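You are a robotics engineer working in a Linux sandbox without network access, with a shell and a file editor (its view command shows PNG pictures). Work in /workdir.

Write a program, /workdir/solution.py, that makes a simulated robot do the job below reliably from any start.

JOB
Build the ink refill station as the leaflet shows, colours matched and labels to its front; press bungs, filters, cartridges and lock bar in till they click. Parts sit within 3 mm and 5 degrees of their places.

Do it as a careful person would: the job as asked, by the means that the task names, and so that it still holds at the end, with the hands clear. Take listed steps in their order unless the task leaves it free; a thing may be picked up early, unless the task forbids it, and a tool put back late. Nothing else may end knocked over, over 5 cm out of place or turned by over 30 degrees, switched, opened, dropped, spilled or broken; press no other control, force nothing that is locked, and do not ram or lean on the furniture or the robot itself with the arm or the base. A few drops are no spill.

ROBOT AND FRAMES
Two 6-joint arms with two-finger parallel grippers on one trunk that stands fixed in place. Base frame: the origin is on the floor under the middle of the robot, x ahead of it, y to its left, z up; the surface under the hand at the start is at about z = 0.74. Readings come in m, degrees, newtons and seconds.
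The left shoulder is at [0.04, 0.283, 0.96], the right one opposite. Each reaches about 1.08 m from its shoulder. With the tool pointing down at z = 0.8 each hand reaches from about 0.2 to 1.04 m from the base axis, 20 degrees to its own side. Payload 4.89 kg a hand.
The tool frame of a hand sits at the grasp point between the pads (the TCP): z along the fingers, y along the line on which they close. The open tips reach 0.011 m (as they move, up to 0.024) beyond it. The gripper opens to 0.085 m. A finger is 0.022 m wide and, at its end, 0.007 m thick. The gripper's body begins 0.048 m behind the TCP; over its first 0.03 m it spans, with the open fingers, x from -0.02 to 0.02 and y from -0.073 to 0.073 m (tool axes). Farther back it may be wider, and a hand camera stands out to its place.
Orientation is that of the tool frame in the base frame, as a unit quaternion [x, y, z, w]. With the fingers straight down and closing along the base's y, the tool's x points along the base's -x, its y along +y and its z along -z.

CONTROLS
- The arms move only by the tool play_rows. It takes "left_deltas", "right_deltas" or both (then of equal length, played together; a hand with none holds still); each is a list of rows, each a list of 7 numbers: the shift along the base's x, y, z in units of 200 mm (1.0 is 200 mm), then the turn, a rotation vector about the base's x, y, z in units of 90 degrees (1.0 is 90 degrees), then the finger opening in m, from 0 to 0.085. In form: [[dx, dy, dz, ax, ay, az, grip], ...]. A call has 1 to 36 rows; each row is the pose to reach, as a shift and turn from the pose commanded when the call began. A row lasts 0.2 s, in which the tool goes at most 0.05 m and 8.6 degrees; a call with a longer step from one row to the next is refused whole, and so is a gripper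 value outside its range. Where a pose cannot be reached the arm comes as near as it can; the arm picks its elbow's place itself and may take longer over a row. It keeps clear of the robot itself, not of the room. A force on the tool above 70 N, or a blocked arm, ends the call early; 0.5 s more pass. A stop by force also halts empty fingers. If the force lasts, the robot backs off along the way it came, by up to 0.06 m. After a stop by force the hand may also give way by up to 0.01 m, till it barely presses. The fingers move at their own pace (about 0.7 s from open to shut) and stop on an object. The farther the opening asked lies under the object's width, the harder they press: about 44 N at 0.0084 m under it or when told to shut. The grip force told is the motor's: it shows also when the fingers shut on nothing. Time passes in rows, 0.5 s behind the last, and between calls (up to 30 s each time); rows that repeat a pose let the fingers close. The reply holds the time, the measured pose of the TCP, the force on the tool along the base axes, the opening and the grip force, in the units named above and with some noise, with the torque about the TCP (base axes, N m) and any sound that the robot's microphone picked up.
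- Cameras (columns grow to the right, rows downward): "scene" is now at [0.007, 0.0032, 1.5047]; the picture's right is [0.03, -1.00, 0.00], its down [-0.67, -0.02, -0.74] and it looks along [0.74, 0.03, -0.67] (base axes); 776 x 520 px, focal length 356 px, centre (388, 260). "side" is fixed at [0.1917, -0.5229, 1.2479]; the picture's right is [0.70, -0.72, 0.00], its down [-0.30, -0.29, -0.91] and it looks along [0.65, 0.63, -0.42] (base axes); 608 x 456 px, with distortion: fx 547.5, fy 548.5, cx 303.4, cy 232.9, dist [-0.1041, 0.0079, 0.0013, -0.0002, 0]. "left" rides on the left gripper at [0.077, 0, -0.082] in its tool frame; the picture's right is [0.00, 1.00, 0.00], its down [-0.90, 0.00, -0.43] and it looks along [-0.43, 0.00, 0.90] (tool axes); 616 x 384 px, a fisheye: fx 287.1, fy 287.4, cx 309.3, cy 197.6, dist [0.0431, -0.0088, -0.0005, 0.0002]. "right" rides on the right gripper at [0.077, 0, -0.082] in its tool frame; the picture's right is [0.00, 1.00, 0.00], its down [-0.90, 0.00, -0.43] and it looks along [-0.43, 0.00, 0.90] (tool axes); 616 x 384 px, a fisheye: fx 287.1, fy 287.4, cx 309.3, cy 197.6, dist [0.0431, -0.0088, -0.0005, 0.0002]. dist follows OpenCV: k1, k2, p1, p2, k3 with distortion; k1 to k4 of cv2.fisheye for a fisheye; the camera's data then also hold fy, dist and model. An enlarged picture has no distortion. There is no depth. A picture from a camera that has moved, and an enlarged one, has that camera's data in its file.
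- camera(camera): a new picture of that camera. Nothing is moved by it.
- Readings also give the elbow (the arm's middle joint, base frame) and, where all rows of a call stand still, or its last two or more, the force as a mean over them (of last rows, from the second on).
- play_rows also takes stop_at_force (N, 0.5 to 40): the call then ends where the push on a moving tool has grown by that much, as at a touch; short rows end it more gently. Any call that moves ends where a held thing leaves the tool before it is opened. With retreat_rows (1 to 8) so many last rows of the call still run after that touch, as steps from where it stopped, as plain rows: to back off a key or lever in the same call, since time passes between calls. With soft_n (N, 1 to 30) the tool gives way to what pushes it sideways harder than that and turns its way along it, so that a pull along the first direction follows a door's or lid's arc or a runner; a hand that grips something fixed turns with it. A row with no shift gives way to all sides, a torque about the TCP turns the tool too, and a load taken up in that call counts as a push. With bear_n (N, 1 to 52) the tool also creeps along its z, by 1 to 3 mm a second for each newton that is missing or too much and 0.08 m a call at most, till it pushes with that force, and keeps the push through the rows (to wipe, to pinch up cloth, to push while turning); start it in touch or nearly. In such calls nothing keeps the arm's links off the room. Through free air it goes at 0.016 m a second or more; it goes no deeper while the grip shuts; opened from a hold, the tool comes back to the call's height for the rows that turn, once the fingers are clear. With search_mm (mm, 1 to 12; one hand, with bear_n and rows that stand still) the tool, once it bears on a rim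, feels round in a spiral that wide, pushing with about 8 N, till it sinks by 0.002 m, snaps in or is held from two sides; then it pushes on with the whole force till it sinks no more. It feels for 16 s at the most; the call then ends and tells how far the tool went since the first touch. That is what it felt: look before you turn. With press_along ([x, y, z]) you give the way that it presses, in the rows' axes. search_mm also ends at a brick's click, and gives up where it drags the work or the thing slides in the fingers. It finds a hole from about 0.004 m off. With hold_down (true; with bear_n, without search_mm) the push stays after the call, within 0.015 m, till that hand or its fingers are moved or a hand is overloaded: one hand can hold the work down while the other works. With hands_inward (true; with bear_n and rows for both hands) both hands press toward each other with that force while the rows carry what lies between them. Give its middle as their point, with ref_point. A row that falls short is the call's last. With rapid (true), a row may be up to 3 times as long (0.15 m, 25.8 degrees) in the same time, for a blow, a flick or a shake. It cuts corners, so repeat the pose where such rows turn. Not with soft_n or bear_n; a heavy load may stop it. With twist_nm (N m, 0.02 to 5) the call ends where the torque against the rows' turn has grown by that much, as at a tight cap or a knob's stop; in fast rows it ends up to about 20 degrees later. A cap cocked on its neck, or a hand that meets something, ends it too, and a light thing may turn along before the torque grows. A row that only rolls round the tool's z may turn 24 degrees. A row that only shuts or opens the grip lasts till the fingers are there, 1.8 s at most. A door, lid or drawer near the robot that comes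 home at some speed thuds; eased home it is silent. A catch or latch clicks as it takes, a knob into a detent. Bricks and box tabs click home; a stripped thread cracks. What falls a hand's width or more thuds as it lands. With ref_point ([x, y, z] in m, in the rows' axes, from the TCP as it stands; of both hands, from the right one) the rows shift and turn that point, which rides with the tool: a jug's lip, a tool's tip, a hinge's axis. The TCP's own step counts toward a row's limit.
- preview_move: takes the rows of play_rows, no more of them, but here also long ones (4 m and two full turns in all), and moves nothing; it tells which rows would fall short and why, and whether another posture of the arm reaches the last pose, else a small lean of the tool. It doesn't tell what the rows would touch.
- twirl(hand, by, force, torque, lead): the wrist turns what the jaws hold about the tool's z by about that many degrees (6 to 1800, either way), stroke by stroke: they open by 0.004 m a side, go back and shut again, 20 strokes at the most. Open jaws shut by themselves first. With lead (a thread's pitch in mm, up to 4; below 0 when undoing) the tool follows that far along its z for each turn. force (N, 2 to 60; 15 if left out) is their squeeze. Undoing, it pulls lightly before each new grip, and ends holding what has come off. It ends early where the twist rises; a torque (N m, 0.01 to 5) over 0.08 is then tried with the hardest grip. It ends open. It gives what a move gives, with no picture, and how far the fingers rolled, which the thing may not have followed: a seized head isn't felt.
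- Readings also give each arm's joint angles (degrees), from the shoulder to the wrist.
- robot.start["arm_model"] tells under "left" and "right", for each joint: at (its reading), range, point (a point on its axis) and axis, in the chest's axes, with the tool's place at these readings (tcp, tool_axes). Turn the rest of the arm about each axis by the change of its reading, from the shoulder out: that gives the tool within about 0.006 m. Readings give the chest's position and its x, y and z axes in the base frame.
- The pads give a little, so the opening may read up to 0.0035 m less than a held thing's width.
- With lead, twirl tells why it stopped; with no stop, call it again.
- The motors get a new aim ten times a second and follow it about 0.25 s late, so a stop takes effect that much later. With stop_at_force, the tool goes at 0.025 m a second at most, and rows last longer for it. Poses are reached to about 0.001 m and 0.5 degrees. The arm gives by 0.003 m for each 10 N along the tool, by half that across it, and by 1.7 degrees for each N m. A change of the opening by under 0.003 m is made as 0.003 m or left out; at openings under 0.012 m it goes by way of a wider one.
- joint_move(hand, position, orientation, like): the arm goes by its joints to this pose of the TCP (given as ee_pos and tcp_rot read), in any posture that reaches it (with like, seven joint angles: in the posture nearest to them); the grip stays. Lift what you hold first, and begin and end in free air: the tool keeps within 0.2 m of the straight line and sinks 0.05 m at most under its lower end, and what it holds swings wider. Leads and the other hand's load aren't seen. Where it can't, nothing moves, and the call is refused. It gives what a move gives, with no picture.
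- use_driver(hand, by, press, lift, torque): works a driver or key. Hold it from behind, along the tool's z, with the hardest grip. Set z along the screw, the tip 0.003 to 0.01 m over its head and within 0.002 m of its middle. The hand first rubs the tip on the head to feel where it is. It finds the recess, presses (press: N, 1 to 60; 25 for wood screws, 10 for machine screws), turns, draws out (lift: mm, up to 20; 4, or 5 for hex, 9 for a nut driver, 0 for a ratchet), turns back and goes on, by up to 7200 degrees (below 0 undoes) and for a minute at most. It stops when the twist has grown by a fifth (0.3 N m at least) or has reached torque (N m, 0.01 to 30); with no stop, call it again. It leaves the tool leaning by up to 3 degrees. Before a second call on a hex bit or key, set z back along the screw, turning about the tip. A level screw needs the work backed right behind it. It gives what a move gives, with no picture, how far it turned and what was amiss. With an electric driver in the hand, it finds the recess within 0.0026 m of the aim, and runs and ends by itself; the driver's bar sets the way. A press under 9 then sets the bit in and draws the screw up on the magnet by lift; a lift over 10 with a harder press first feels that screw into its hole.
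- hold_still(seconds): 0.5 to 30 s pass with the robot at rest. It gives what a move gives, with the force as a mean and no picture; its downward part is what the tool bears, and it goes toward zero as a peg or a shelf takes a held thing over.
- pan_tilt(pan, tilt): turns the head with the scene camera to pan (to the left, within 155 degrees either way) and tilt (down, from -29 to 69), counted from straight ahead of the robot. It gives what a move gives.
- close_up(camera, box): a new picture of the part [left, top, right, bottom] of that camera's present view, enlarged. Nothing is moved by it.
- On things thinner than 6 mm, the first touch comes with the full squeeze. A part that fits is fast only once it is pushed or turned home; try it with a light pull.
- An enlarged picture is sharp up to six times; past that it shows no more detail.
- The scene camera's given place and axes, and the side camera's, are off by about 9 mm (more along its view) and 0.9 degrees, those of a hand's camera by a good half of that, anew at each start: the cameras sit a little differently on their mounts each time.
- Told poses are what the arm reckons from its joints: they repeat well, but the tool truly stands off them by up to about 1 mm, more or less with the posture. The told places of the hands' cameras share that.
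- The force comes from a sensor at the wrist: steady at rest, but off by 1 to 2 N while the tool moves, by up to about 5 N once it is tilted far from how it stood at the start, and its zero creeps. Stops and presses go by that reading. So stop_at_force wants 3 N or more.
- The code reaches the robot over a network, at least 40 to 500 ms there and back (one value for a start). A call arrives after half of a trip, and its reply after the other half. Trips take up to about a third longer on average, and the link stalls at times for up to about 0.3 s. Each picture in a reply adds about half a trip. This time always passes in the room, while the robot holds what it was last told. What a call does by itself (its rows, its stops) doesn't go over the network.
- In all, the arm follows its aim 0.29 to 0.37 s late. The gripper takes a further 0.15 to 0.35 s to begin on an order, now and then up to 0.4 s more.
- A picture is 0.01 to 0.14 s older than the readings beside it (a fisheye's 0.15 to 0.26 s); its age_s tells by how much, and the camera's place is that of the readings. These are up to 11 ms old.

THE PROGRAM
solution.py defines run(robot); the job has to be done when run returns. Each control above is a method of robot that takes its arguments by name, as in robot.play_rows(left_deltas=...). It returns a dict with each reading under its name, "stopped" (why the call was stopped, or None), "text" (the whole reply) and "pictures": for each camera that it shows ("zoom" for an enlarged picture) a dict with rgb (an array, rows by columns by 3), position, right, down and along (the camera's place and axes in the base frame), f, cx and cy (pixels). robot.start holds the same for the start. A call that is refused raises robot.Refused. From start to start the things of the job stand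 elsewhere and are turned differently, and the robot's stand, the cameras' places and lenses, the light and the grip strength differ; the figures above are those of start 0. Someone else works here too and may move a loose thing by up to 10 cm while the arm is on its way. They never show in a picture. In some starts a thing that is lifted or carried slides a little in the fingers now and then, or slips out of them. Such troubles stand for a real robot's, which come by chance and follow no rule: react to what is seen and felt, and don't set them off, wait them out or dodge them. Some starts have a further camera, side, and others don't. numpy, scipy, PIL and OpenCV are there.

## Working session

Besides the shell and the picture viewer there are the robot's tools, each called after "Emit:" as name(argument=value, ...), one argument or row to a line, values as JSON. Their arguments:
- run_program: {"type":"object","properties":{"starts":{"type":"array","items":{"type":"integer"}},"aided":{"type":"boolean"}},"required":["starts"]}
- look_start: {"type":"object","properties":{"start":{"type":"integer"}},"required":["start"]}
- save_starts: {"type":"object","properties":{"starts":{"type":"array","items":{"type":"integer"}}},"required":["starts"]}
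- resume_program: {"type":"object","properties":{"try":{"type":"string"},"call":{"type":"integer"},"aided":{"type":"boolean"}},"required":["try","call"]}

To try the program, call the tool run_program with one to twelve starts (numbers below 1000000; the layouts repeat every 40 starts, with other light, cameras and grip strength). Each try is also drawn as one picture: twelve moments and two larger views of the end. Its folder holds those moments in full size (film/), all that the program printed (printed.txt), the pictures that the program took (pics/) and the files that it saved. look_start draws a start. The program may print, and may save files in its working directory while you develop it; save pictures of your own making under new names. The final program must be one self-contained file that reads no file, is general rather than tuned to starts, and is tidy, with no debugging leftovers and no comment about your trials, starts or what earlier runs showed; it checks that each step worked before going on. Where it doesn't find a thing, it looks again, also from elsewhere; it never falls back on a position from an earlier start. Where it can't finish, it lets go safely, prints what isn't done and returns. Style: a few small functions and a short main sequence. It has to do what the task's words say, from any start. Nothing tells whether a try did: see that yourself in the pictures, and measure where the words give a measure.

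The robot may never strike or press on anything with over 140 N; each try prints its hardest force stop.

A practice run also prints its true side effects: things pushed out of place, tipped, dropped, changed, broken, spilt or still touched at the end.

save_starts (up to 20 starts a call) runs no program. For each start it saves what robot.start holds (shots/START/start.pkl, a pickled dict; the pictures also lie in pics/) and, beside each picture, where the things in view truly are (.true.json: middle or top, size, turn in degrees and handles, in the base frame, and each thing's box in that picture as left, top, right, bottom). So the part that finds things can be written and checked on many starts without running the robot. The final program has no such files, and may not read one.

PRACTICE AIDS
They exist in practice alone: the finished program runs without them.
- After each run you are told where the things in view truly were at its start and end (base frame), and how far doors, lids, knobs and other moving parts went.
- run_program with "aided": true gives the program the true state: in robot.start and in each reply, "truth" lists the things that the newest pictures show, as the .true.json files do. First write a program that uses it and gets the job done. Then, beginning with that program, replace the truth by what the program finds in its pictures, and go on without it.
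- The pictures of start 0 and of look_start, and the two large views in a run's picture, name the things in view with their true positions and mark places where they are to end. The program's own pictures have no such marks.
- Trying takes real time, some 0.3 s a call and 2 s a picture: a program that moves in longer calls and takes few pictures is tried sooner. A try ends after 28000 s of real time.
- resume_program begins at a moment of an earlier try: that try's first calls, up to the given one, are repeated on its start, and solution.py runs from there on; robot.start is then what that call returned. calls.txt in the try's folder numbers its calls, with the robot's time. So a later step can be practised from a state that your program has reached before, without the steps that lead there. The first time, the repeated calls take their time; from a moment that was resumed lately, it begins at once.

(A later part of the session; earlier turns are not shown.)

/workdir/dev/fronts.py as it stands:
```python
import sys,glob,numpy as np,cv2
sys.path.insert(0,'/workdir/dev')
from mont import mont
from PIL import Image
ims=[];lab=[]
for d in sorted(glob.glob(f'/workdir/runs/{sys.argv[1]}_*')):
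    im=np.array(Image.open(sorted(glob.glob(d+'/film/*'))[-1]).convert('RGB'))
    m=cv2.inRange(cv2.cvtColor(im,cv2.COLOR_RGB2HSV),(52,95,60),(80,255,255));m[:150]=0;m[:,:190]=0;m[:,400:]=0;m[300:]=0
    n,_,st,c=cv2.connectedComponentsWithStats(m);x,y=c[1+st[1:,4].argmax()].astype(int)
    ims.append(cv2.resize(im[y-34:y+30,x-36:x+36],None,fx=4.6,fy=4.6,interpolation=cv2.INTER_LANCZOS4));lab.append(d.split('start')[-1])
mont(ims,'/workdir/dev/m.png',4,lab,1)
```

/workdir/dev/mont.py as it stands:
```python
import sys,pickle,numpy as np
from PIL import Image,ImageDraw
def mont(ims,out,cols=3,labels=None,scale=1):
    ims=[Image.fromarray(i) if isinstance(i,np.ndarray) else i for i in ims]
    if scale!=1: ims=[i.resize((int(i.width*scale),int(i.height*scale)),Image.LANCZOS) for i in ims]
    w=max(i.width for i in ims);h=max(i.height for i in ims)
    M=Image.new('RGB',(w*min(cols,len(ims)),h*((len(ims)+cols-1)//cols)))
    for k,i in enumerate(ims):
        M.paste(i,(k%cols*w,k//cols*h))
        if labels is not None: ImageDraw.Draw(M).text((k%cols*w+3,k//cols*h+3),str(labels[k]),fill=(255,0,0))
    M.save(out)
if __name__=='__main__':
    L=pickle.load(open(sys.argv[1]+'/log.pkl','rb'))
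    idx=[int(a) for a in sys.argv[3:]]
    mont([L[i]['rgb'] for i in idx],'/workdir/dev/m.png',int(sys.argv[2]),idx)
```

Emit:
run_program(
  starts=[5008,17209,40010,88811,120052,233333,314174,480015,555536,672017,800018,999979],
)

```text
start 5008: the program ran to its end; ended at 786 s after 323 calls; force stops 0; side effects: none; picture: runs/017_start5008/film.png
truly, at the start (base frame, m): refill station base middle [0.9, 0.051, 0.779], turned -99.0 degrees; black ink tank middle [0.74, 0.22, 0.779], turned -96.0 degrees; cyan ink tank middle [0.837, 0.21, 0.779], turned -104.0 degrees; magenta ink tank middle [0.797, 0.418, 0.779], turned -84.0 degrees; yellow ink tank middle [0.742, 0.166, 0.779], turned -91.0 degrees; clear dust hood middle [0.967, 0.33, 0.772], turned -64.0 degrees; black rubber bung middle [0.895, -0.191, 0.758], turned -85.0 degrees; white air filter middle [0.928, -0.152, 0.76], turned -85.0 degrees; black refill cartridge middle [0.743, -0.175, 0.761], turned -101.0 degrees; cyan rubber bung middle [0.902, -0.263, 0.758], turned -85.0 degrees; white air filter middle [0.931, -0.188, 0.76], turned -85.0 degrees; cyan refill cartridge middle [0.708, -0.102, 0.761], turned -90.0 degrees; magenta rubber bung middle [0.892, -0.156, 0.758], turned -85.0 degrees; white air filter middle [0.934, -0.224, 0.76], turned -85.0 degrees; magenta refill cartridge middle [0.831, -0.132, 0.761], turned -70.0 degrees; yellow rubber bung middle [0.898, -0.227, 0.758], turned -85.0 degrees
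truly, at the end (base frame, m): refill station base middle [0.699, 0.055, 0.779], turned -90.0 degrees; black ink tank middle [0.739, 0.106, 0.793], turned -90.0 degrees; cyan ink tank middle [0.739, 0.072, 0.793], turned -90.0 degrees; magenta ink tank middle [0.739, 0.038, 0.793], turned -90.0 degrees; yellow ink tank middle [0.739, 0.004, 0.793], turned -90.0 degrees; clear dust hood middle [0.739, 0.054, 0.84], turned -90.0 degrees; black rubber bung middle [0.727, 0.106, 0.834], turned -91.0 degrees; white air filter middle [0.753, 0.004, 0.837], turned -89.0 degrees; black refill cartridge middle [0.655, 0.106, 0.775], turned -90.0 degrees; cyan rubber bung middle [0.727, 0.072, 0.834], turned -90.0 degrees; white air filter middle [0.753, 0.072, 0.837], turned -90.0 degrees; cyan refill cartridge middle [0.655, 0.072, 0.775], turned -90.0 degrees; magenta rubber bung middle [0.727, 0.038, 0.834], turned -90.0 degrees; white air filter middle [0.753, 0.106, 0.837], turned -75.0 degrees; magenta refill cartridge middle [0.655, 0.038, 0.775], turned -90.0 degrees; yellow rubber bung middle [0.727, 0.004, 0.834], turned -90.0 degrees
The station is built.

start 17209: the program ran to its end; ended at 762 s after 320 calls; force stops 0; side effects: none; picture: runs/017_start17209/film.png
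truly, at the start (base frame, m): refill station base middle [0.856, 0.072, 0.779], turned -98.0 degrees; black ink tank middle [0.767, 0.352, 0.779], turned -72.0 degrees; cyan ink tank middle [0.823, 0.22, 0.779], turned -85.0 degrees; magenta ink tank middle [0.787, 0.424, 0.779], turned -62.0 degrees; yellow ink tank middle [0.747, 0.225, 0.779], turned -107.0 degrees; clear dust hood middle [0.947, 0.28, 0.772], turned -72.0 degrees; black rubber bung middle [0.9, -0.134, 0.758], turned -87.0 degrees; white air filter middle [0.934, -0.096, 0.76], turned -87.0 degrees; black refill cartridge middle [0.748, -0.121, 0.761], turned -75.0 degrees; cyan rubber bung middle [0.904, -0.206, 0.758], turned -87.0 degrees; white air filter middle [0.936, -0.132, 0.76], turned -87.0 degrees; cyan refill cartridge middle [0.749, -0.077, 0.761], turned -80.0 degrees; magenta rubber bung middle [0.898, -0.098, 0.758], turned -87.0 degrees; white air filter middle [0.938, -0.168, 0.76], turned -87.0 degrees; magenta refill cartridge middle [0.82, -0.132, 0.761], turned -72.0 degrees; yellow rubber bung middle [0.902, -0.17, 0.758], turned -87.0 degrees
truly, at the end (base frame, m): refill station base middle [0.698, 0.056, 0.779], turned -90.0 degrees; black ink tank middle [0.738, 0.108, 0.793], turned -90.0 degrees; cyan ink tank middle [0.738, 0.073, 0.793], turned -90.0 degrees; magenta ink tank middle [0.738, 0.04, 0.793], turned -90.0 degrees; yellow ink tank middle [0.738, 0.006, 0.793], turned -90.0 degrees; clear dust hood middle [0.738, 0.057, 0.84], turned -90.0 degrees; black rubber bung middle [0.726, 0.108, 0.834], turned -92.0 degrees; white air filter middle [0.752, 0.006, 0.837], turned -92.0 degrees; black refill cartridge middle [0.654, 0.108, 0.775], turned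 -90.0 degrees; cyan rubber bung middle [0.726, 0.073, 0.834], turned -92.0 degrees; white air filter middle [0.752, 0.073, 0.837], turned -93.0 degrees; cyan refill cartridge middle [0.654, 0.074, 0.775], turned -90.0 degrees; magenta rubber bung middle [0.726, 0.04, 0.834], turned -92.0 degrees; white air filter middle [0.752, 0.108, 0.837], turned -76.0 degrees; magenta refill cartridge middle [0.654, 0.04, 0.775], turned -90.0 degrees; yellow rubber bung middle [0.726, 0.006, 0.834], turned -92.0 degrees
The station is built.

start 40010: the program ran to its end; ended at 722 s after 327 calls; force stops 0; side effects: none; picture: runs/017_start40010/film.png
truly, at the start (base frame, m): refill station base middle [0.894, 0.062, 0.779], turned -97.0 degrees; black ink tank middle [0.777, 0.345, 0.779], turned -93.0 degrees; cyan ink tank middle [0.769, 0.228, 0.779], turned -70.0 degrees; magenta ink tank middle [0.896, 0.455, 0.779], turned -107.0 degrees; yellow ink tank middle [0.867, 0.313, 0.779], turned -65.0 degrees; clear dust hood middle [1.0, 0.322, 0.772], turned -69.0 degrees; black rubber bung middle [0.906, -0.15, 0.758], turned -84.0 degrees; white air filter middle [0.938, -0.111, 0.76], turned -84.0 degrees; black refill cartridge middle [0.729, -0.12, 0.761], turned -84.0 degrees; cyan rubber bung middle [0.913, -0.222, 0.758], turned -84.0 degrees; white air filter middle [0.942, -0.147, 0.76], turned -84.0 degrees; cyan refill cartridge middle [0.829, -0.138, 0.761], turned -102.0 degrees; magenta rubber bung middle [0.902, -0.114, 0.758], turned -84.0 degrees; white air filter middle [0.945, -0.182, 0.76], turned -84.0 degrees; magenta refill cartridge middle [0.75, 0.002, 0.761], turned -68.0 degrees; yellow rubber bung middle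 [0.909, -0.186, 0.758], turned -84.0 degrees
truly, at the end (base frame, m): refill station base middle [0.696, 0.055, 0.779], turned -90.0 degrees; black ink tank middle [0.737, 0.106, 0.793], turned -90.0 degrees; cyan ink tank middle [0.736, 0.072, 0.793], turned -90.0 degrees; magenta ink tank middle [0.736, 0.038, 0.793], turned -90.0 degrees; yellow ink tank middle [0.736, 0.004, 0.793], turned -90.0 degrees; clear dust hood middle [0.736, 0.054, 0.84], turned -90.0 degrees; black rubber bung middle [0.725, 0.106, 0.834], turned -91.0 degrees; white air filter middle [0.75, 0.004, 0.837], turned -95.0 degrees; black refill cartridge middle [0.652, 0.106, 0.775], turned -90.0 degrees; cyan rubber bung middle [0.724, 0.072, 0.834], turned -90.0 degrees; white air filter middle [0.75, 0.038, 0.837], turned -93.0 degrees; cyan refill cartridge middle [0.652, 0.072, 0.775], turned -90.0 degrees; magenta rubber bung middle [0.724, 0.038, 0.834], turned -91.0 degrees; white air filter middle [0.751, 0.106, 0.837], turned -75.0 degrees; magenta refill cartridge middle [0.652, 0.038, 0.775], turned -90.0 degrees; yellow rubber bung middle [0.724, 0.004, 0.834], turned -89.0 degrees
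The station is built.

start 88811: the program ran to its end; ended at 913 s after 372 calls; force stops 0; side effects: none; picture: runs/017_start88811/film.png
truly, at the start (base frame, m): refill station base middle [0.929, 0.08, 0.779], turned -84.0 degrees; black ink tank middle [0.743, 0.227, 0.779], turned -89.0 degrees; cyan ink tank middle [0.755, 0.092, 0.779], turned -84.0 degrees; magenta ink tank middle [0.783, 0.345, 0.779], turned -58.0 degrees; yellow ink tank middle [0.833, 0.232, 0.779], turned -83.0 degrees; clear dust hood middle [0.949, 0.341, 0.772], turned -100.0 degrees; black rubber bung middle [0.882, -0.108, 0.758], turned -81.0 degrees; white air filter middle [0.912, -0.067, 0.76], turned -81.0 degrees; black refill cartridge middle [0.723, -0.228, 0.761], turned -109.0 degrees; cyan rubber bung middle [0.894, -0.179, 0.758], turned -81.0 degrees; white air filter middle [0.918, -0.102, 0.76], turned -81.0 degrees; cyan refill cartridge middle [0.7, -0.052, 0.761], turned -125.0 degrees; magenta rubber bung middle [0.877, -0.073, 0.758], turned -81.0 degrees; white air filter middle [0.923, -0.138, 0.76], turned -81.0 degrees; magenta refill cartridge middle [0.791, -0.028, 0.761], turned -53.0 degrees; yellow rubber bung middle [0.888, -0.144, 0.758], turned -81.0 degrees
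truly, at the end (base frame, m): refill station base middle [0.698, 0.056, 0.779], turned -90.0 degrees; black ink tank middle [0.739, 0.107, 0.793], turned -90.0 degrees; cyan ink tank middle [0.739, 0.073, 0.793], turned -90.0 degrees; magenta ink tank middle [0.738, 0.039, 0.793], turned -90.0 degrees; yellow ink tank middle [0.738, 0.005, 0.793], turned -91.0 degrees; clear dust hood middle [0.738, 0.056, 0.84], turned -90.0 degrees; black rubber bung middle [0.727, 0.107, 0.834], turned -88.0 degrees; white air filter middle [0.752, 0.039, 0.837], turned -88.0 degrees; black refill cartridge middle [0.655, 0.108, 0.775], turned -90.0 degrees; cyan rubber bung middle [0.727, 0.073, 0.834], turned -74.0 degrees; white air filter middle [0.753, 0.107, 0.837], turned -73.0 degrees; cyan refill cartridge middle [0.654, 0.073, 0.775], turned -90.0 degrees; magenta rubber bung middle [0.726, 0.039, 0.834], turned -89.0 degrees; white air filter middle [0.753, 0.073, 0.837], turned -88.0 degrees; magenta refill cartridge middle [0.654, 0.039, 0.775], turned -91.0 degrees; yellow rubber bung middle [0.726, 0.005, 0.834], turned -74.0 degrees
yellow cartridge: it slipped out of the fingers; trying again
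The station is built.

start 120052: the program ran to its end; ended at 1040 s after 381 calls; force stops 0; side effects: none; picture: runs/017_start120052/film.png
truly, at the start (base frame, m): refill station base middle [0.9, 0.041, 0.779], turned -90.0 degrees; black ink tank middle [0.819, 0.335, 0.779], turned -125.0 degrees; cyan ink tank middle [0.755, 0.098, 0.779], turned -95.0 degrees; magenta ink tank middle [0.791, 0.433, 0.779], turned -88.0 degrees; yellow ink tank middle [0.875, 0.214, 0.779], turned -84.0 degrees; clear dust hood middle [1.0, 0.302, 0.772], turned -94.0 degrees; black rubber bung middle [0.894, -0.176, 0.758], turned -104.0 degrees; white air filter middle [0.938, -0.149, 0.76], turned -104.0 degrees; black refill cartridge middle [0.724, -0.227, 0.761], turned -60.0 degrees; cyan rubber bung middle [0.877, -0.246, 0.758], turned -104.0 degrees; white air filter middle [0.929, -0.184, 0.76], turned -104.0 degrees; cyan refill cartridge middle [0.756, -0.099, 0.761], turned -85.0 degrees; magenta rubber bung middle [0.903, -0.141, 0.758], turned -104.0 degrees; white air filter middle [0.921, -0.219, 0.76], turned -104.0 degrees; magenta refill cartridge middle [0.725, -0.055, 0.761], turned -106.0 degrees; yellow rubber bung middle [0.886, -0.211, 0.758], turned -104.0 degrees
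truly, at the end (base frame, m): refill station base middle [0.698, 0.055, 0.779], turned -90.0 degrees; black ink tank middle [0.738, 0.107, 0.793], turned -90.0 degrees; cyan ink tank middle [0.738, 0.072, 0.793], turned -90.0 degrees; magenta ink tank middle [0.738, 0.039, 0.793], turned -90.0 degrees; yellow ink tank middle [0.738, 0.005, 0.793], turned -90.0 degrees; clear dust hood middle [0.737, 0.055, 0.84], turned -90.0 degrees; black rubber bung middle [0.726, 0.107, 0.835], turned -106.0 degrees; white air filter middle [0.752, 0.005, 0.837], turned -102.0 degrees; black refill cartridge middle [0.654, 0.106, 0.775], turned -90.0 degrees; cyan rubber bung middle [0.726, 0.072, 0.834], turned -104.0 degrees; white air filter middle [0.752, 0.039, 0.837], turned -119.0 degrees; cyan refill cartridge middle [0.654, 0.072, 0.775], turned -90.0 degrees; magenta rubber bung middle [0.726, 0.039, 0.834], turned -105.0 degrees; white air filter middle [0.752, 0.107, 0.837], turned -103.0 degrees; magenta refill cartridge middle [0.654, 0.038, 0.775], turned -90.0 degrees; yellow rubber bung middle [0.726, 0.005, 0.834], turned -103.0 degrees
magenta cartridge: it slipped out of the fingers; trying again
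magenta cartridge: it slipped out of the fingers; trying again
hood: it slipped out of the fingers; trying again
The station is built.

start 233333: the program ran to its end; ended at 711 s after 328 calls; force stops 0; side effects: none; picture: runs/017_start233333/film.png
truly, at the start (base frame, m): refill station base middle [0.861, 0.077, 0.779], turned -83.0 degrees; black ink tank middle [0.771, 0.251, 0.779], turned -117.0 degrees; cyan ink tank middle [0.846, 0.223, 0.779], turned -90.0 degrees; magenta ink tank middle [0.773, 0.329, 0.779], turned -76.0 degrees; yellow ink tank middle [0.869, 0.33, 0.779], turned -100.0 degrees; clear dust hood middle [0.962, 0.295, 0.772], turned -86.0 degrees; black rubber bung middle [0.898, -0.153, 0.758], turned -100.0 degrees; white air filter middle [0.94, -0.124, 0.76], turned -100.0 degrees; black refill cartridge middle [0.794, -0.235, 0.761], turned -107.0 degrees; cyan rubber bung middle [0.885, -0.224, 0.758], turned -100.0 degrees; white air filter middle [0.933, -0.159, 0.76], turned -100.0 degrees; cyan refill cartridge middle [0.732, -0.067, 0.761], turned -98.0 degrees; magenta rubber bung middle [0.904, -0.118, 0.758], turned -100.0 degrees; white air filter middle [0.927, -0.195, 0.76], turned -100.0 degrees; magenta refill cartridge middle [0.794, -0.112, 0.761], turned -126.0 degrees; yellow rubber bung middle [0.891, -0.188, 0.758], turned -100.0 degrees
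truly, at the end (base frame, m): refill station base middle [0.698, 0.057, 0.779], turned -90.0 degrees; black ink tank middle [0.739, 0.108, 0.793], turned -90.0 degrees; cyan ink tank middle [0.739, 0.074, 0.793], turned -90.0 degrees; magenta ink tank middle [0.739, 0.041, 0.793], turned -90.0 degrees; yellow ink tank middle [0.739, 0.007, 0.793], turned -90.0 degrees; clear dust hood middle [0.738, 0.058, 0.84], turned -90.0 degrees; black rubber bung middle [0.727, 0.108, 0.834], turned -105.0 degrees; white air filter middle [0.753, 0.007, 0.837], turned -105.0 degrees; black refill cartridge middle [0.654, 0.108, 0.775], turned -90.0 degrees; cyan rubber bung middle [0.727, 0.074, 0.834], turned -105.0 degrees; white air filter middle [0.753, 0.041, 0.837], turned -89.0 degrees; cyan refill cartridge middle [0.654, 0.074, 0.775], turned -90.0 degrees; magenta rubber bung middle [0.727, 0.041, 0.834], turned -105.0 degrees; white air filter middle [0.753, 0.074, 0.837], turned -90.0 degrees; magenta refill cartridge middle [0.655, 0.04, 0.775], turned -89.0 degrees; yellow rubber bung middle [0.727, 0.007, 0.834], turned -105.0 degrees
The station is built.

start 314174: the program ran to its end; ended at 828 s after 350 calls; force stops 0; side effects: none; picture: runs/017_start314174/film.png
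truly, at the start (base frame, m): refill station base middle [0.873, 0.038, 0.779], turned -88.0 degrees; black ink tank middle [0.762, 0.217, 0.779], turned -64.0 degrees; cyan ink tank middle [0.872, 0.212, 0.779], turned -63.0 degrees; magenta ink tank middle [0.855, 0.344, 0.779], turned -113.0 degrees; yellow ink tank middle [0.834, 0.274, 0.779], turned -83.0 degrees; clear dust hood middle [0.975, 0.306, 0.772], turned -105.0 degrees; black rubber bung middle [0.898, -0.164, 0.758], turned -93.0 degrees; white air filter middle [0.936, -0.13, 0.76], turned -93.0 degrees; black refill cartridge middle [0.941, -0.297, 0.761], turned -48.0 degrees; cyan rubber bung middle [0.895, -0.236, 0.758], turned -93.0 degrees; white air filter middle [0.934, -0.166, 0.76], turned -93.0 degrees; cyan refill cartridge middle [0.714, -0.078, 0.761], turned -125.0 degrees; magenta rubber bung middle [0.9, -0.128, 0.758], turned -93.0 degrees; white air filter middle [0.932, -0.202, 0.76], turned -93.0 degrees; magenta refill cartridge middle [0.8, -0.107, 0.761], turned -82.0 degrees; yellow rubber bung middle [0.896, -0.2, 0.758], turned -93.0 degrees
truly, at the end (base frame, m): refill station base middle [0.698, 0.054, 0.779], turned -90.0 degrees; black ink tank middle [0.739, 0.105, 0.793], turned -90.0 degrees; cyan ink tank middle [0.739, 0.071, 0.793], turned -90.0 degrees; magenta ink tank middle [0.738, 0.037, 0.793], turned -90.0 degrees; yellow ink tank middle [0.739, 0.003, 0.793], turned -90.0 degrees; clear dust hood middle [0.738, 0.054, 0.84], turned -90.0 degrees; black rubber bung middle [0.727, 0.105, 0.834], turned -89.0 degrees; white air filter middle [0.753, 0.004, 0.837], turned -88.0 degrees; black refill cartridge middle [0.654, 0.105, 0.775], turned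 -90.0 degrees; cyan rubber bung middle [0.727, 0.071, 0.834], turned -89.0 degrees; white air filter middle [0.753, 0.071, 0.837], turned -87.0 degrees; cyan refill cartridge middle [0.654, 0.071, 0.775], turned -90.0 degrees; magenta rubber bung middle [0.726, 0.037, 0.834], turned -104.0 degrees; white air filter middle [0.753, 0.105, 0.837], turned -72.0 degrees; magenta refill cartridge middle [0.654, 0.037, 0.775], turned -90.0 degrees; yellow rubber bung middle [0.727, 0.003, 0.834], turned -88.0 degrees
yellow tank: it slipped out of the fingers; trying again
The station is built.

start 480015: the program ran to its end; ended at 796 s after 336 calls; force stops 0; side effects: none; picture: runs/017_start480015/film.png
truly, at the start (base frame, m): refill station base middle [0.926, 0.057, 0.779], turned -98.0 degrees; black ink tank middle [0.747, 0.345, 0.779], turned -83.0 degrees; cyan ink tank middle [0.765, 0.159, 0.779], turned -99.0 degrees; magenta ink tank middle [0.915, 0.447, 0.779], turned -64.0 degrees; yellow ink tank middle [0.856, 0.312, 0.779], turned -106.0 degrees; clear dust hood middle [0.964, 0.283, 0.772], turned -77.0 degrees; black rubber bung middle [0.885, -0.138, 0.758], turned -80.0 degrees; white air filter middle [0.913, -0.096, 0.76], turned -80.0 degrees; black refill cartridge middle [0.857, -0.272, 0.761], turned -68.0 degrees; cyan rubber bung middle [0.897, -0.208, 0.758], turned -80.0 degrees; white air filter middle [0.92, -0.131, 0.76], turned -80.0 degrees; cyan refill cartridge middle [0.809, -0.149, 0.761], turned -109.0 degrees; magenta rubber bung middle [0.878, -0.102, 0.758], turned -80.0 degrees; white air filter middle [0.926, -0.166, 0.76], turned -80.0 degrees; magenta refill cartridge middle [0.711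, 0.04, 0.761], turned -72.0 degrees; yellow rubber bung middle [0.891, -0.173, 0.758], turned -80.0 degrees
truly, at the end (base frame, m): refill station base middle [0.698, 0.057, 0.779], turned -90.0 degrees; black ink tank middle [0.739, 0.108, 0.793], turned -90.0 degrees; cyan ink tank middle [0.738, 0.074, 0.793], turned -90.0 degrees; magenta ink tank middle [0.738, 0.04, 0.793], turned -90.0 degrees; yellow ink tank middle [0.738, 0.005, 0.793], turned -90.0 degrees; clear dust hood middle [0.738, 0.056, 0.84], turned -90.0 degrees; black rubber bung middle [0.727, 0.108, 0.834], turned -76.0 degrees; white air filter middle [0.752, 0.005, 0.837], turned -88.0 degrees; black refill cartridge middle [0.654, 0.108, 0.775], turned -90.0 degrees; cyan rubber bung middle [0.726, 0.074, 0.834], turned -76.0 degrees; white air filter middle [0.752, 0.073, 0.837], turned -90.0 degrees; cyan refill cartridge middle [0.654, 0.074, 0.775], turned -90.0 degrees; magenta rubber bung middle [0.726, 0.04, 0.834], turned -90.0 degrees; white air filter middle [0.753, 0.108, 0.837], turned -76.0 degrees; magenta refill cartridge middle [0.654, 0.04, 0.775], turned -91.0 degrees; yellow rubber bung middle [0.726, 0.005, 0.835], turned -76.0 degrees
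The station is built.

start 555536: the program ran to its end; ended at 732 s after 327 calls; force stops 0; side effects: none; picture: runs/017_start555536/film.png
truly, at the start (base frame, m): refill station base middle [0.922, 0.061, 0.779], turned -78.0 degrees; black ink tank middle [0.725, 0.242, 0.779], turned -74.0 degrees; cyan ink tank middle [0.844, 0.219, 0.779], turned -70.0 degrees; magenta ink tank middle [0.873, 0.388, 0.779], turned -113.0 degrees; yellow ink tank middle [0.766, 0.177, 0.779], turned -95.0 degrees; clear dust hood middle [0.99, 0.272, 0.772], turned -91.0 degrees; black rubber bung middle [0.896, -0.166, 0.758], turned -83.0 degrees; white air filter middle [0.927, -0.126, 0.76], turned -83.0 degrees; black refill cartridge middle [0.692, -0.194, 0.761], turned -49.0 degrees; cyan rubber bung middle [0.905, -0.238, 0.758], turned -83.0 degrees; white air filter middle [0.931, -0.162, 0.76], turned -83.0 degrees; cyan refill cartridge middle [0.774, -0.135, 0.761], turned -110.0 degrees; magenta rubber bung middle [0.891, -0.13, 0.758], turned -83.0 degrees; white air filter middle [0.936, -0.197, 0.76], turned -83.0 degrees; magenta refill cartridge middle [0.904, -0.077, 0.761], turned -89.0 degrees; yellow rubber bung middle [0.9, -0.202, 0.758], turned -83.0 degrees
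truly, at the end (base frame, m): refill station base middle [0.698, 0.056, 0.779], turned -89.0 degrees; black ink tank middle [0.738, 0.108, 0.793], turned -89.0 degrees; cyan ink tank middle [0.739, 0.074, 0.793], turned -89.0 degrees; magenta ink tank middle [0.739, 0.04, 0.793], turned -90.0 degrees; yellow ink tank middle [0.739, 0.006, 0.793], turned -89.0 degrees; clear dust hood middle [0.739, 0.057, 0.84], turned -90.0 degrees; black rubber bung middle [0.726, 0.108, 0.834], turned -88.0 degrees; white air filter middle [0.753, 0.006, 0.837], turned -86.0 degrees; black refill cartridge middle [0.654, 0.107, 0.775], turned -89.0 degrees; cyan rubber bung middle [0.727, 0.074, 0.835], turned -72.0 degrees; white air filter middle [0.753, 0.074, 0.837], turned -89.0 degrees; cyan refill cartridge middle [0.654, 0.073, 0.775], turned -89.0 degrees; magenta rubber bung middle [0.727, 0.04, 0.834], turned -91.0 degrees; white air filter middle [0.752, 0.108, 0.837], turned -73.0 degrees; magenta refill cartridge middle [0.655, 0.039, 0.775], turned -89.0 degrees; yellow rubber bung middle [0.727, 0.006, 0.834], turned -75.0 degrees
The station is built.

start 672017: the program ran to its end; ended at 680 s after 320 calls; force stops 0; side effects: none; picture: runs/017_start672017/film.png
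truly, at the start (base frame, m): refill station base middle [0.939, 0.054, 0.779], turned -74.0 degrees; black ink tank middle [0.73, 0.265, 0.779], turned -117.0 degrees; cyan ink tank middle [0.738, 0.135, 0.779], turned -125.0 degrees; magenta ink tank middle [0.798, 0.422, 0.779], turned -126.0 degrees; yellow ink tank middle [0.812, 0.295, 0.779], turned -72.0 degrees; clear dust hood middle [0.921, 0.282, 0.772], turned -74.0 degrees; black rubber bung middle [0.9, -0.18, 0.758], turned -97.0 degrees; white air filter middle [0.939, -0.148, 0.76], turned -97.0 degrees; black refill cartridge middle [0.807, -0.257, 0.761], turned -76.0 degrees; cyan rubber bung middle [0.891, -0.251, 0.758], turned -97.0 degrees; white air filter middle [0.935, -0.184, 0.76], turned -97.0 degrees; cyan refill cartridge middle [0.754, -0.121, 0.761], turned -111.0 degrees; magenta rubber bung middle [0.904, -0.144, 0.758], turned -97.0 degrees; white air filter middle [0.931, -0.22, 0.76], turned -97.0 degrees; magenta refill cartridge middle [0.875, -0.086, 0.761], turned -99.0 degrees; yellow rubber bung middle [0.895, -0.216, 0.758], turned -97.0 degrees
truly, at the end (base frame, m): refill station base middle [0.698, 0.055, 0.779], turned -89.0 degrees; black ink tank middle [0.738, 0.106, 0.793], turned -89.0 degrees; cyan ink tank middle [0.739, 0.072, 0.793], turned -89.0 degrees; magenta ink tank middle [0.739, 0.038, 0.793], turned -90.0 degrees; yellow ink tank middle [0.739, 0.004, 0.793], turned -90.0 degrees; clear dust hood middle [0.738, 0.055, 0.84], turned -90.0 degrees; black rubber bung middle [0.726, 0.106, 0.834], turned -104.0 degrees; white air filter middle [0.753, 0.004, 0.837], turned -103.0 degrees; black refill cartridge middle [0.654, 0.105, 0.775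], turned -89.0 degrees; cyan rubber bung middle [0.727, 0.072, 0.834], turned -89.0 degrees; white air filter middle [0.753, 0.038, 0.837], turned -89.0 degrees; cyan refill cartridge middle [0.654, 0.071, 0.775], turned -90.0 degrees; magenta rubber bung middle [0.727, 0.038, 0.834], turned -104.0 degrees; white air filter middle [0.753, 0.072, 0.837], turned -89.0 degrees; magenta refill cartridge middle [0.655, 0.037, 0.775], turned -90.0 degrees; yellow rubber bung middle [0.727, 0.004, 0.834], turned -89.0 degrees
The station is built.

start 800018: the program ran to its end; ended at 787 s after 343 calls; force stops 0; side effects: none; picture: runs/017_start800018/film.png
truly, at the start (base frame, m): refill station base middle [0.933, 0.059, 0.779], turned -68.0 degrees; black ink tank middle [0.747, 0.203, 0.779], turned -127.0 degrees; cyan ink tank middle [0.855, 0.214, 0.779], turned -84.0 degrees; magenta ink tank middle [0.776, 0.367, 0.779], turned -76.0 degrees; yellow ink tank middle [0.793, 0.305, 0.779], turned -74.0 degrees; clear dust hood middle [0.881, 0.334, 0.772], turned -86.0 degrees; black rubber bung middle [0.889, -0.181, 0.758], turned -80.0 degrees; white air filter middle [0.918, -0.14, 0.76], turned -80.0 degrees; black refill cartridge middle [0.737, -0.196, 0.761], turned -70.0 degrees; cyan rubber bung middle [0.901, -0.252, 0.758], turned -80.0 degrees; white air filter middle [0.924, -0.175, 0.76], turned -80.0 degrees; cyan refill cartridge middle [0.719, -0.079, 0.761], turned -119.0 degrees; magenta rubber bung middle [0.883, -0.146, 0.758], turned -80.0 degrees; white air filter middle [0.93, -0.211, 0.76], turned -80.0 degrees; magenta refill cartridge middle [0.761, -0.022, 0.761], turned -107.0 degrees; yellow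 rubber bung middle [0.895, -0.217, 0.758], turned -80.0 degrees
truly, at the end (base frame, m): refill station base middle [0.699, 0.055, 0.779], turned -90.0 degrees; black ink tank middle [0.74, 0.107, 0.793], turned -90.0 degrees; cyan ink tank middle [0.74, 0.073, 0.793], turned -90.0 degrees; magenta ink tank middle [0.74, 0.039, 0.793], turned -90.0 degrees; yellow ink tank middle [0.74, 0.005, 0.793], turned -90.0 degrees; clear dust hood middle [0.739, 0.056, 0.84], turned -90.0 degrees; black rubber bung middle [0.728, 0.107, 0.834], turned -73.0 degrees; white air filter middle [0.754, 0.005, 0.837], turned -86.0 degrees; black refill cartridge middle [0.655, 0.106, 0.775], turned -90.0 degrees; cyan rubber bung middle [0.728, 0.073, 0.834], turned -76.0 degrees; white air filter middle [0.754, 0.039, 0.837], turned -87.0 degrees; cyan refill cartridge middle [0.655, 0.073, 0.775], turned -90.0 degrees; magenta rubber bung middle [0.728, 0.039, 0.834], turned -74.0 degrees; white air filter middle [0.754, 0.107, 0.837], turned -72.0 degrees; magenta refill cartridge middle [0.655, 0.038, 0.775], turned -89.0 degrees; yellow rubber bung middle [0.728, 0.005, 0.834], turned -75.0 degrees
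base: it is no longer where it was; trying again
The station is built.

start 999979: the program ran to its end; ended at 849 s after 358 calls; force stops 0; side effects: none; picture: runs/017_start999979/film.png
truly, at the start (base frame, m): refill station base middle [0.951, 0.054, 0.779], turned -78.0 degrees; black ink tank middle [0.822, 0.337, 0.779], turned -95.0 degrees; cyan ink tank middle [0.805, 0.149, 0.779], turned -73.0 degrees; magenta ink tank middle [0.843, 0.412, 0.779], turned -67.0 degrees; yellow ink tank middle [0.725, 0.245, 0.779], turned -77.0 degrees; clear dust hood middle [0.976, 0.278, 0.772], turned -103.0 degrees; black rubber bung middle [0.892, -0.184, 0.758], turned -82.0 degrees; white air filter middle [0.922, -0.144, 0.76], turned -82.0 degrees; black refill cartridge middle [0.755, -0.252, 0.761], turned -117.0 degrees; cyan rubber bung middle [0.901, -0.255, 0.758], turned -82.0 degrees; white air filter middle [0.927, -0.179, 0.76], turned -82.0 degrees; cyan refill cartridge middle [0.811, -0.005, 0.761], turned -51.0 degrees; magenta rubber bung middle [0.887, -0.148, 0.758], turned -82.0 degrees; white air filter middle [0.932, -0.215, 0.76], turned -82.0 degrees; magenta refill cartridge middle [0.708, 0.002, 0.761], turned -109.0 degrees; yellow rubber bung middle [0.897, -0.22, 0.758], turned -82.0 degrees
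truly, at the end (base frame, m): refill station base middle [0.694, 0.055, 0.779], turned -90.0 degrees; black ink tank middle [0.735, 0.107, 0.793], turned -90.0 degrees; cyan ink tank middle [0.735, 0.073, 0.793], turned -90.0 degrees; magenta ink tank middle [0.735, 0.039, 0.793], turned -90.0 degrees; yellow ink tank middle [0.735, 0.005, 0.793], turned -90.0 degrees; clear dust hood middle [0.734, 0.055, 0.84], turned -90.0 degrees; black rubber bung middle [0.723, 0.107, 0.834], turned -73.0 degrees; white air filter middle [0.749, 0.005, 0.837], turned -90.0 degrees; black refill cartridge middle [0.65, 0.106, 0.775], turned -89.0 degrees; cyan rubber bung middle [0.723, 0.073, 0.834], turned -76.0 degrees; white air filter middle [0.749, 0.039, 0.837], turned -90.0 degrees; cyan refill cartridge middle [0.65, 0.072, 0.775], turned -89.0 degrees; magenta rubber bung middle [0.723, 0.039, 0.834], turned -76.0 degrees; white air filter middle [0.749, 0.073, 0.837], turned -91.0 degrees; magenta refill cartridge middle [0.65, 0.038, 0.775], turned -90.0 degrees; yellow rubber bung middle [0.723, 0.005, 0.834], turned -75.0 degrees
The station is built.
```

```bash
cd /workdir; python3 dev/fronts.py 017; cat runs/01[67]_*/printed.txt | sed 's/.*: //' | sort | uniq -c; grep -l slipped runs/01[67]_*/printed.txt | wc -l
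```

```text
     24 The station is built.
      2 it is no longer where it was; trying again
      7 it slipped out of the fingers; trying again
5
```

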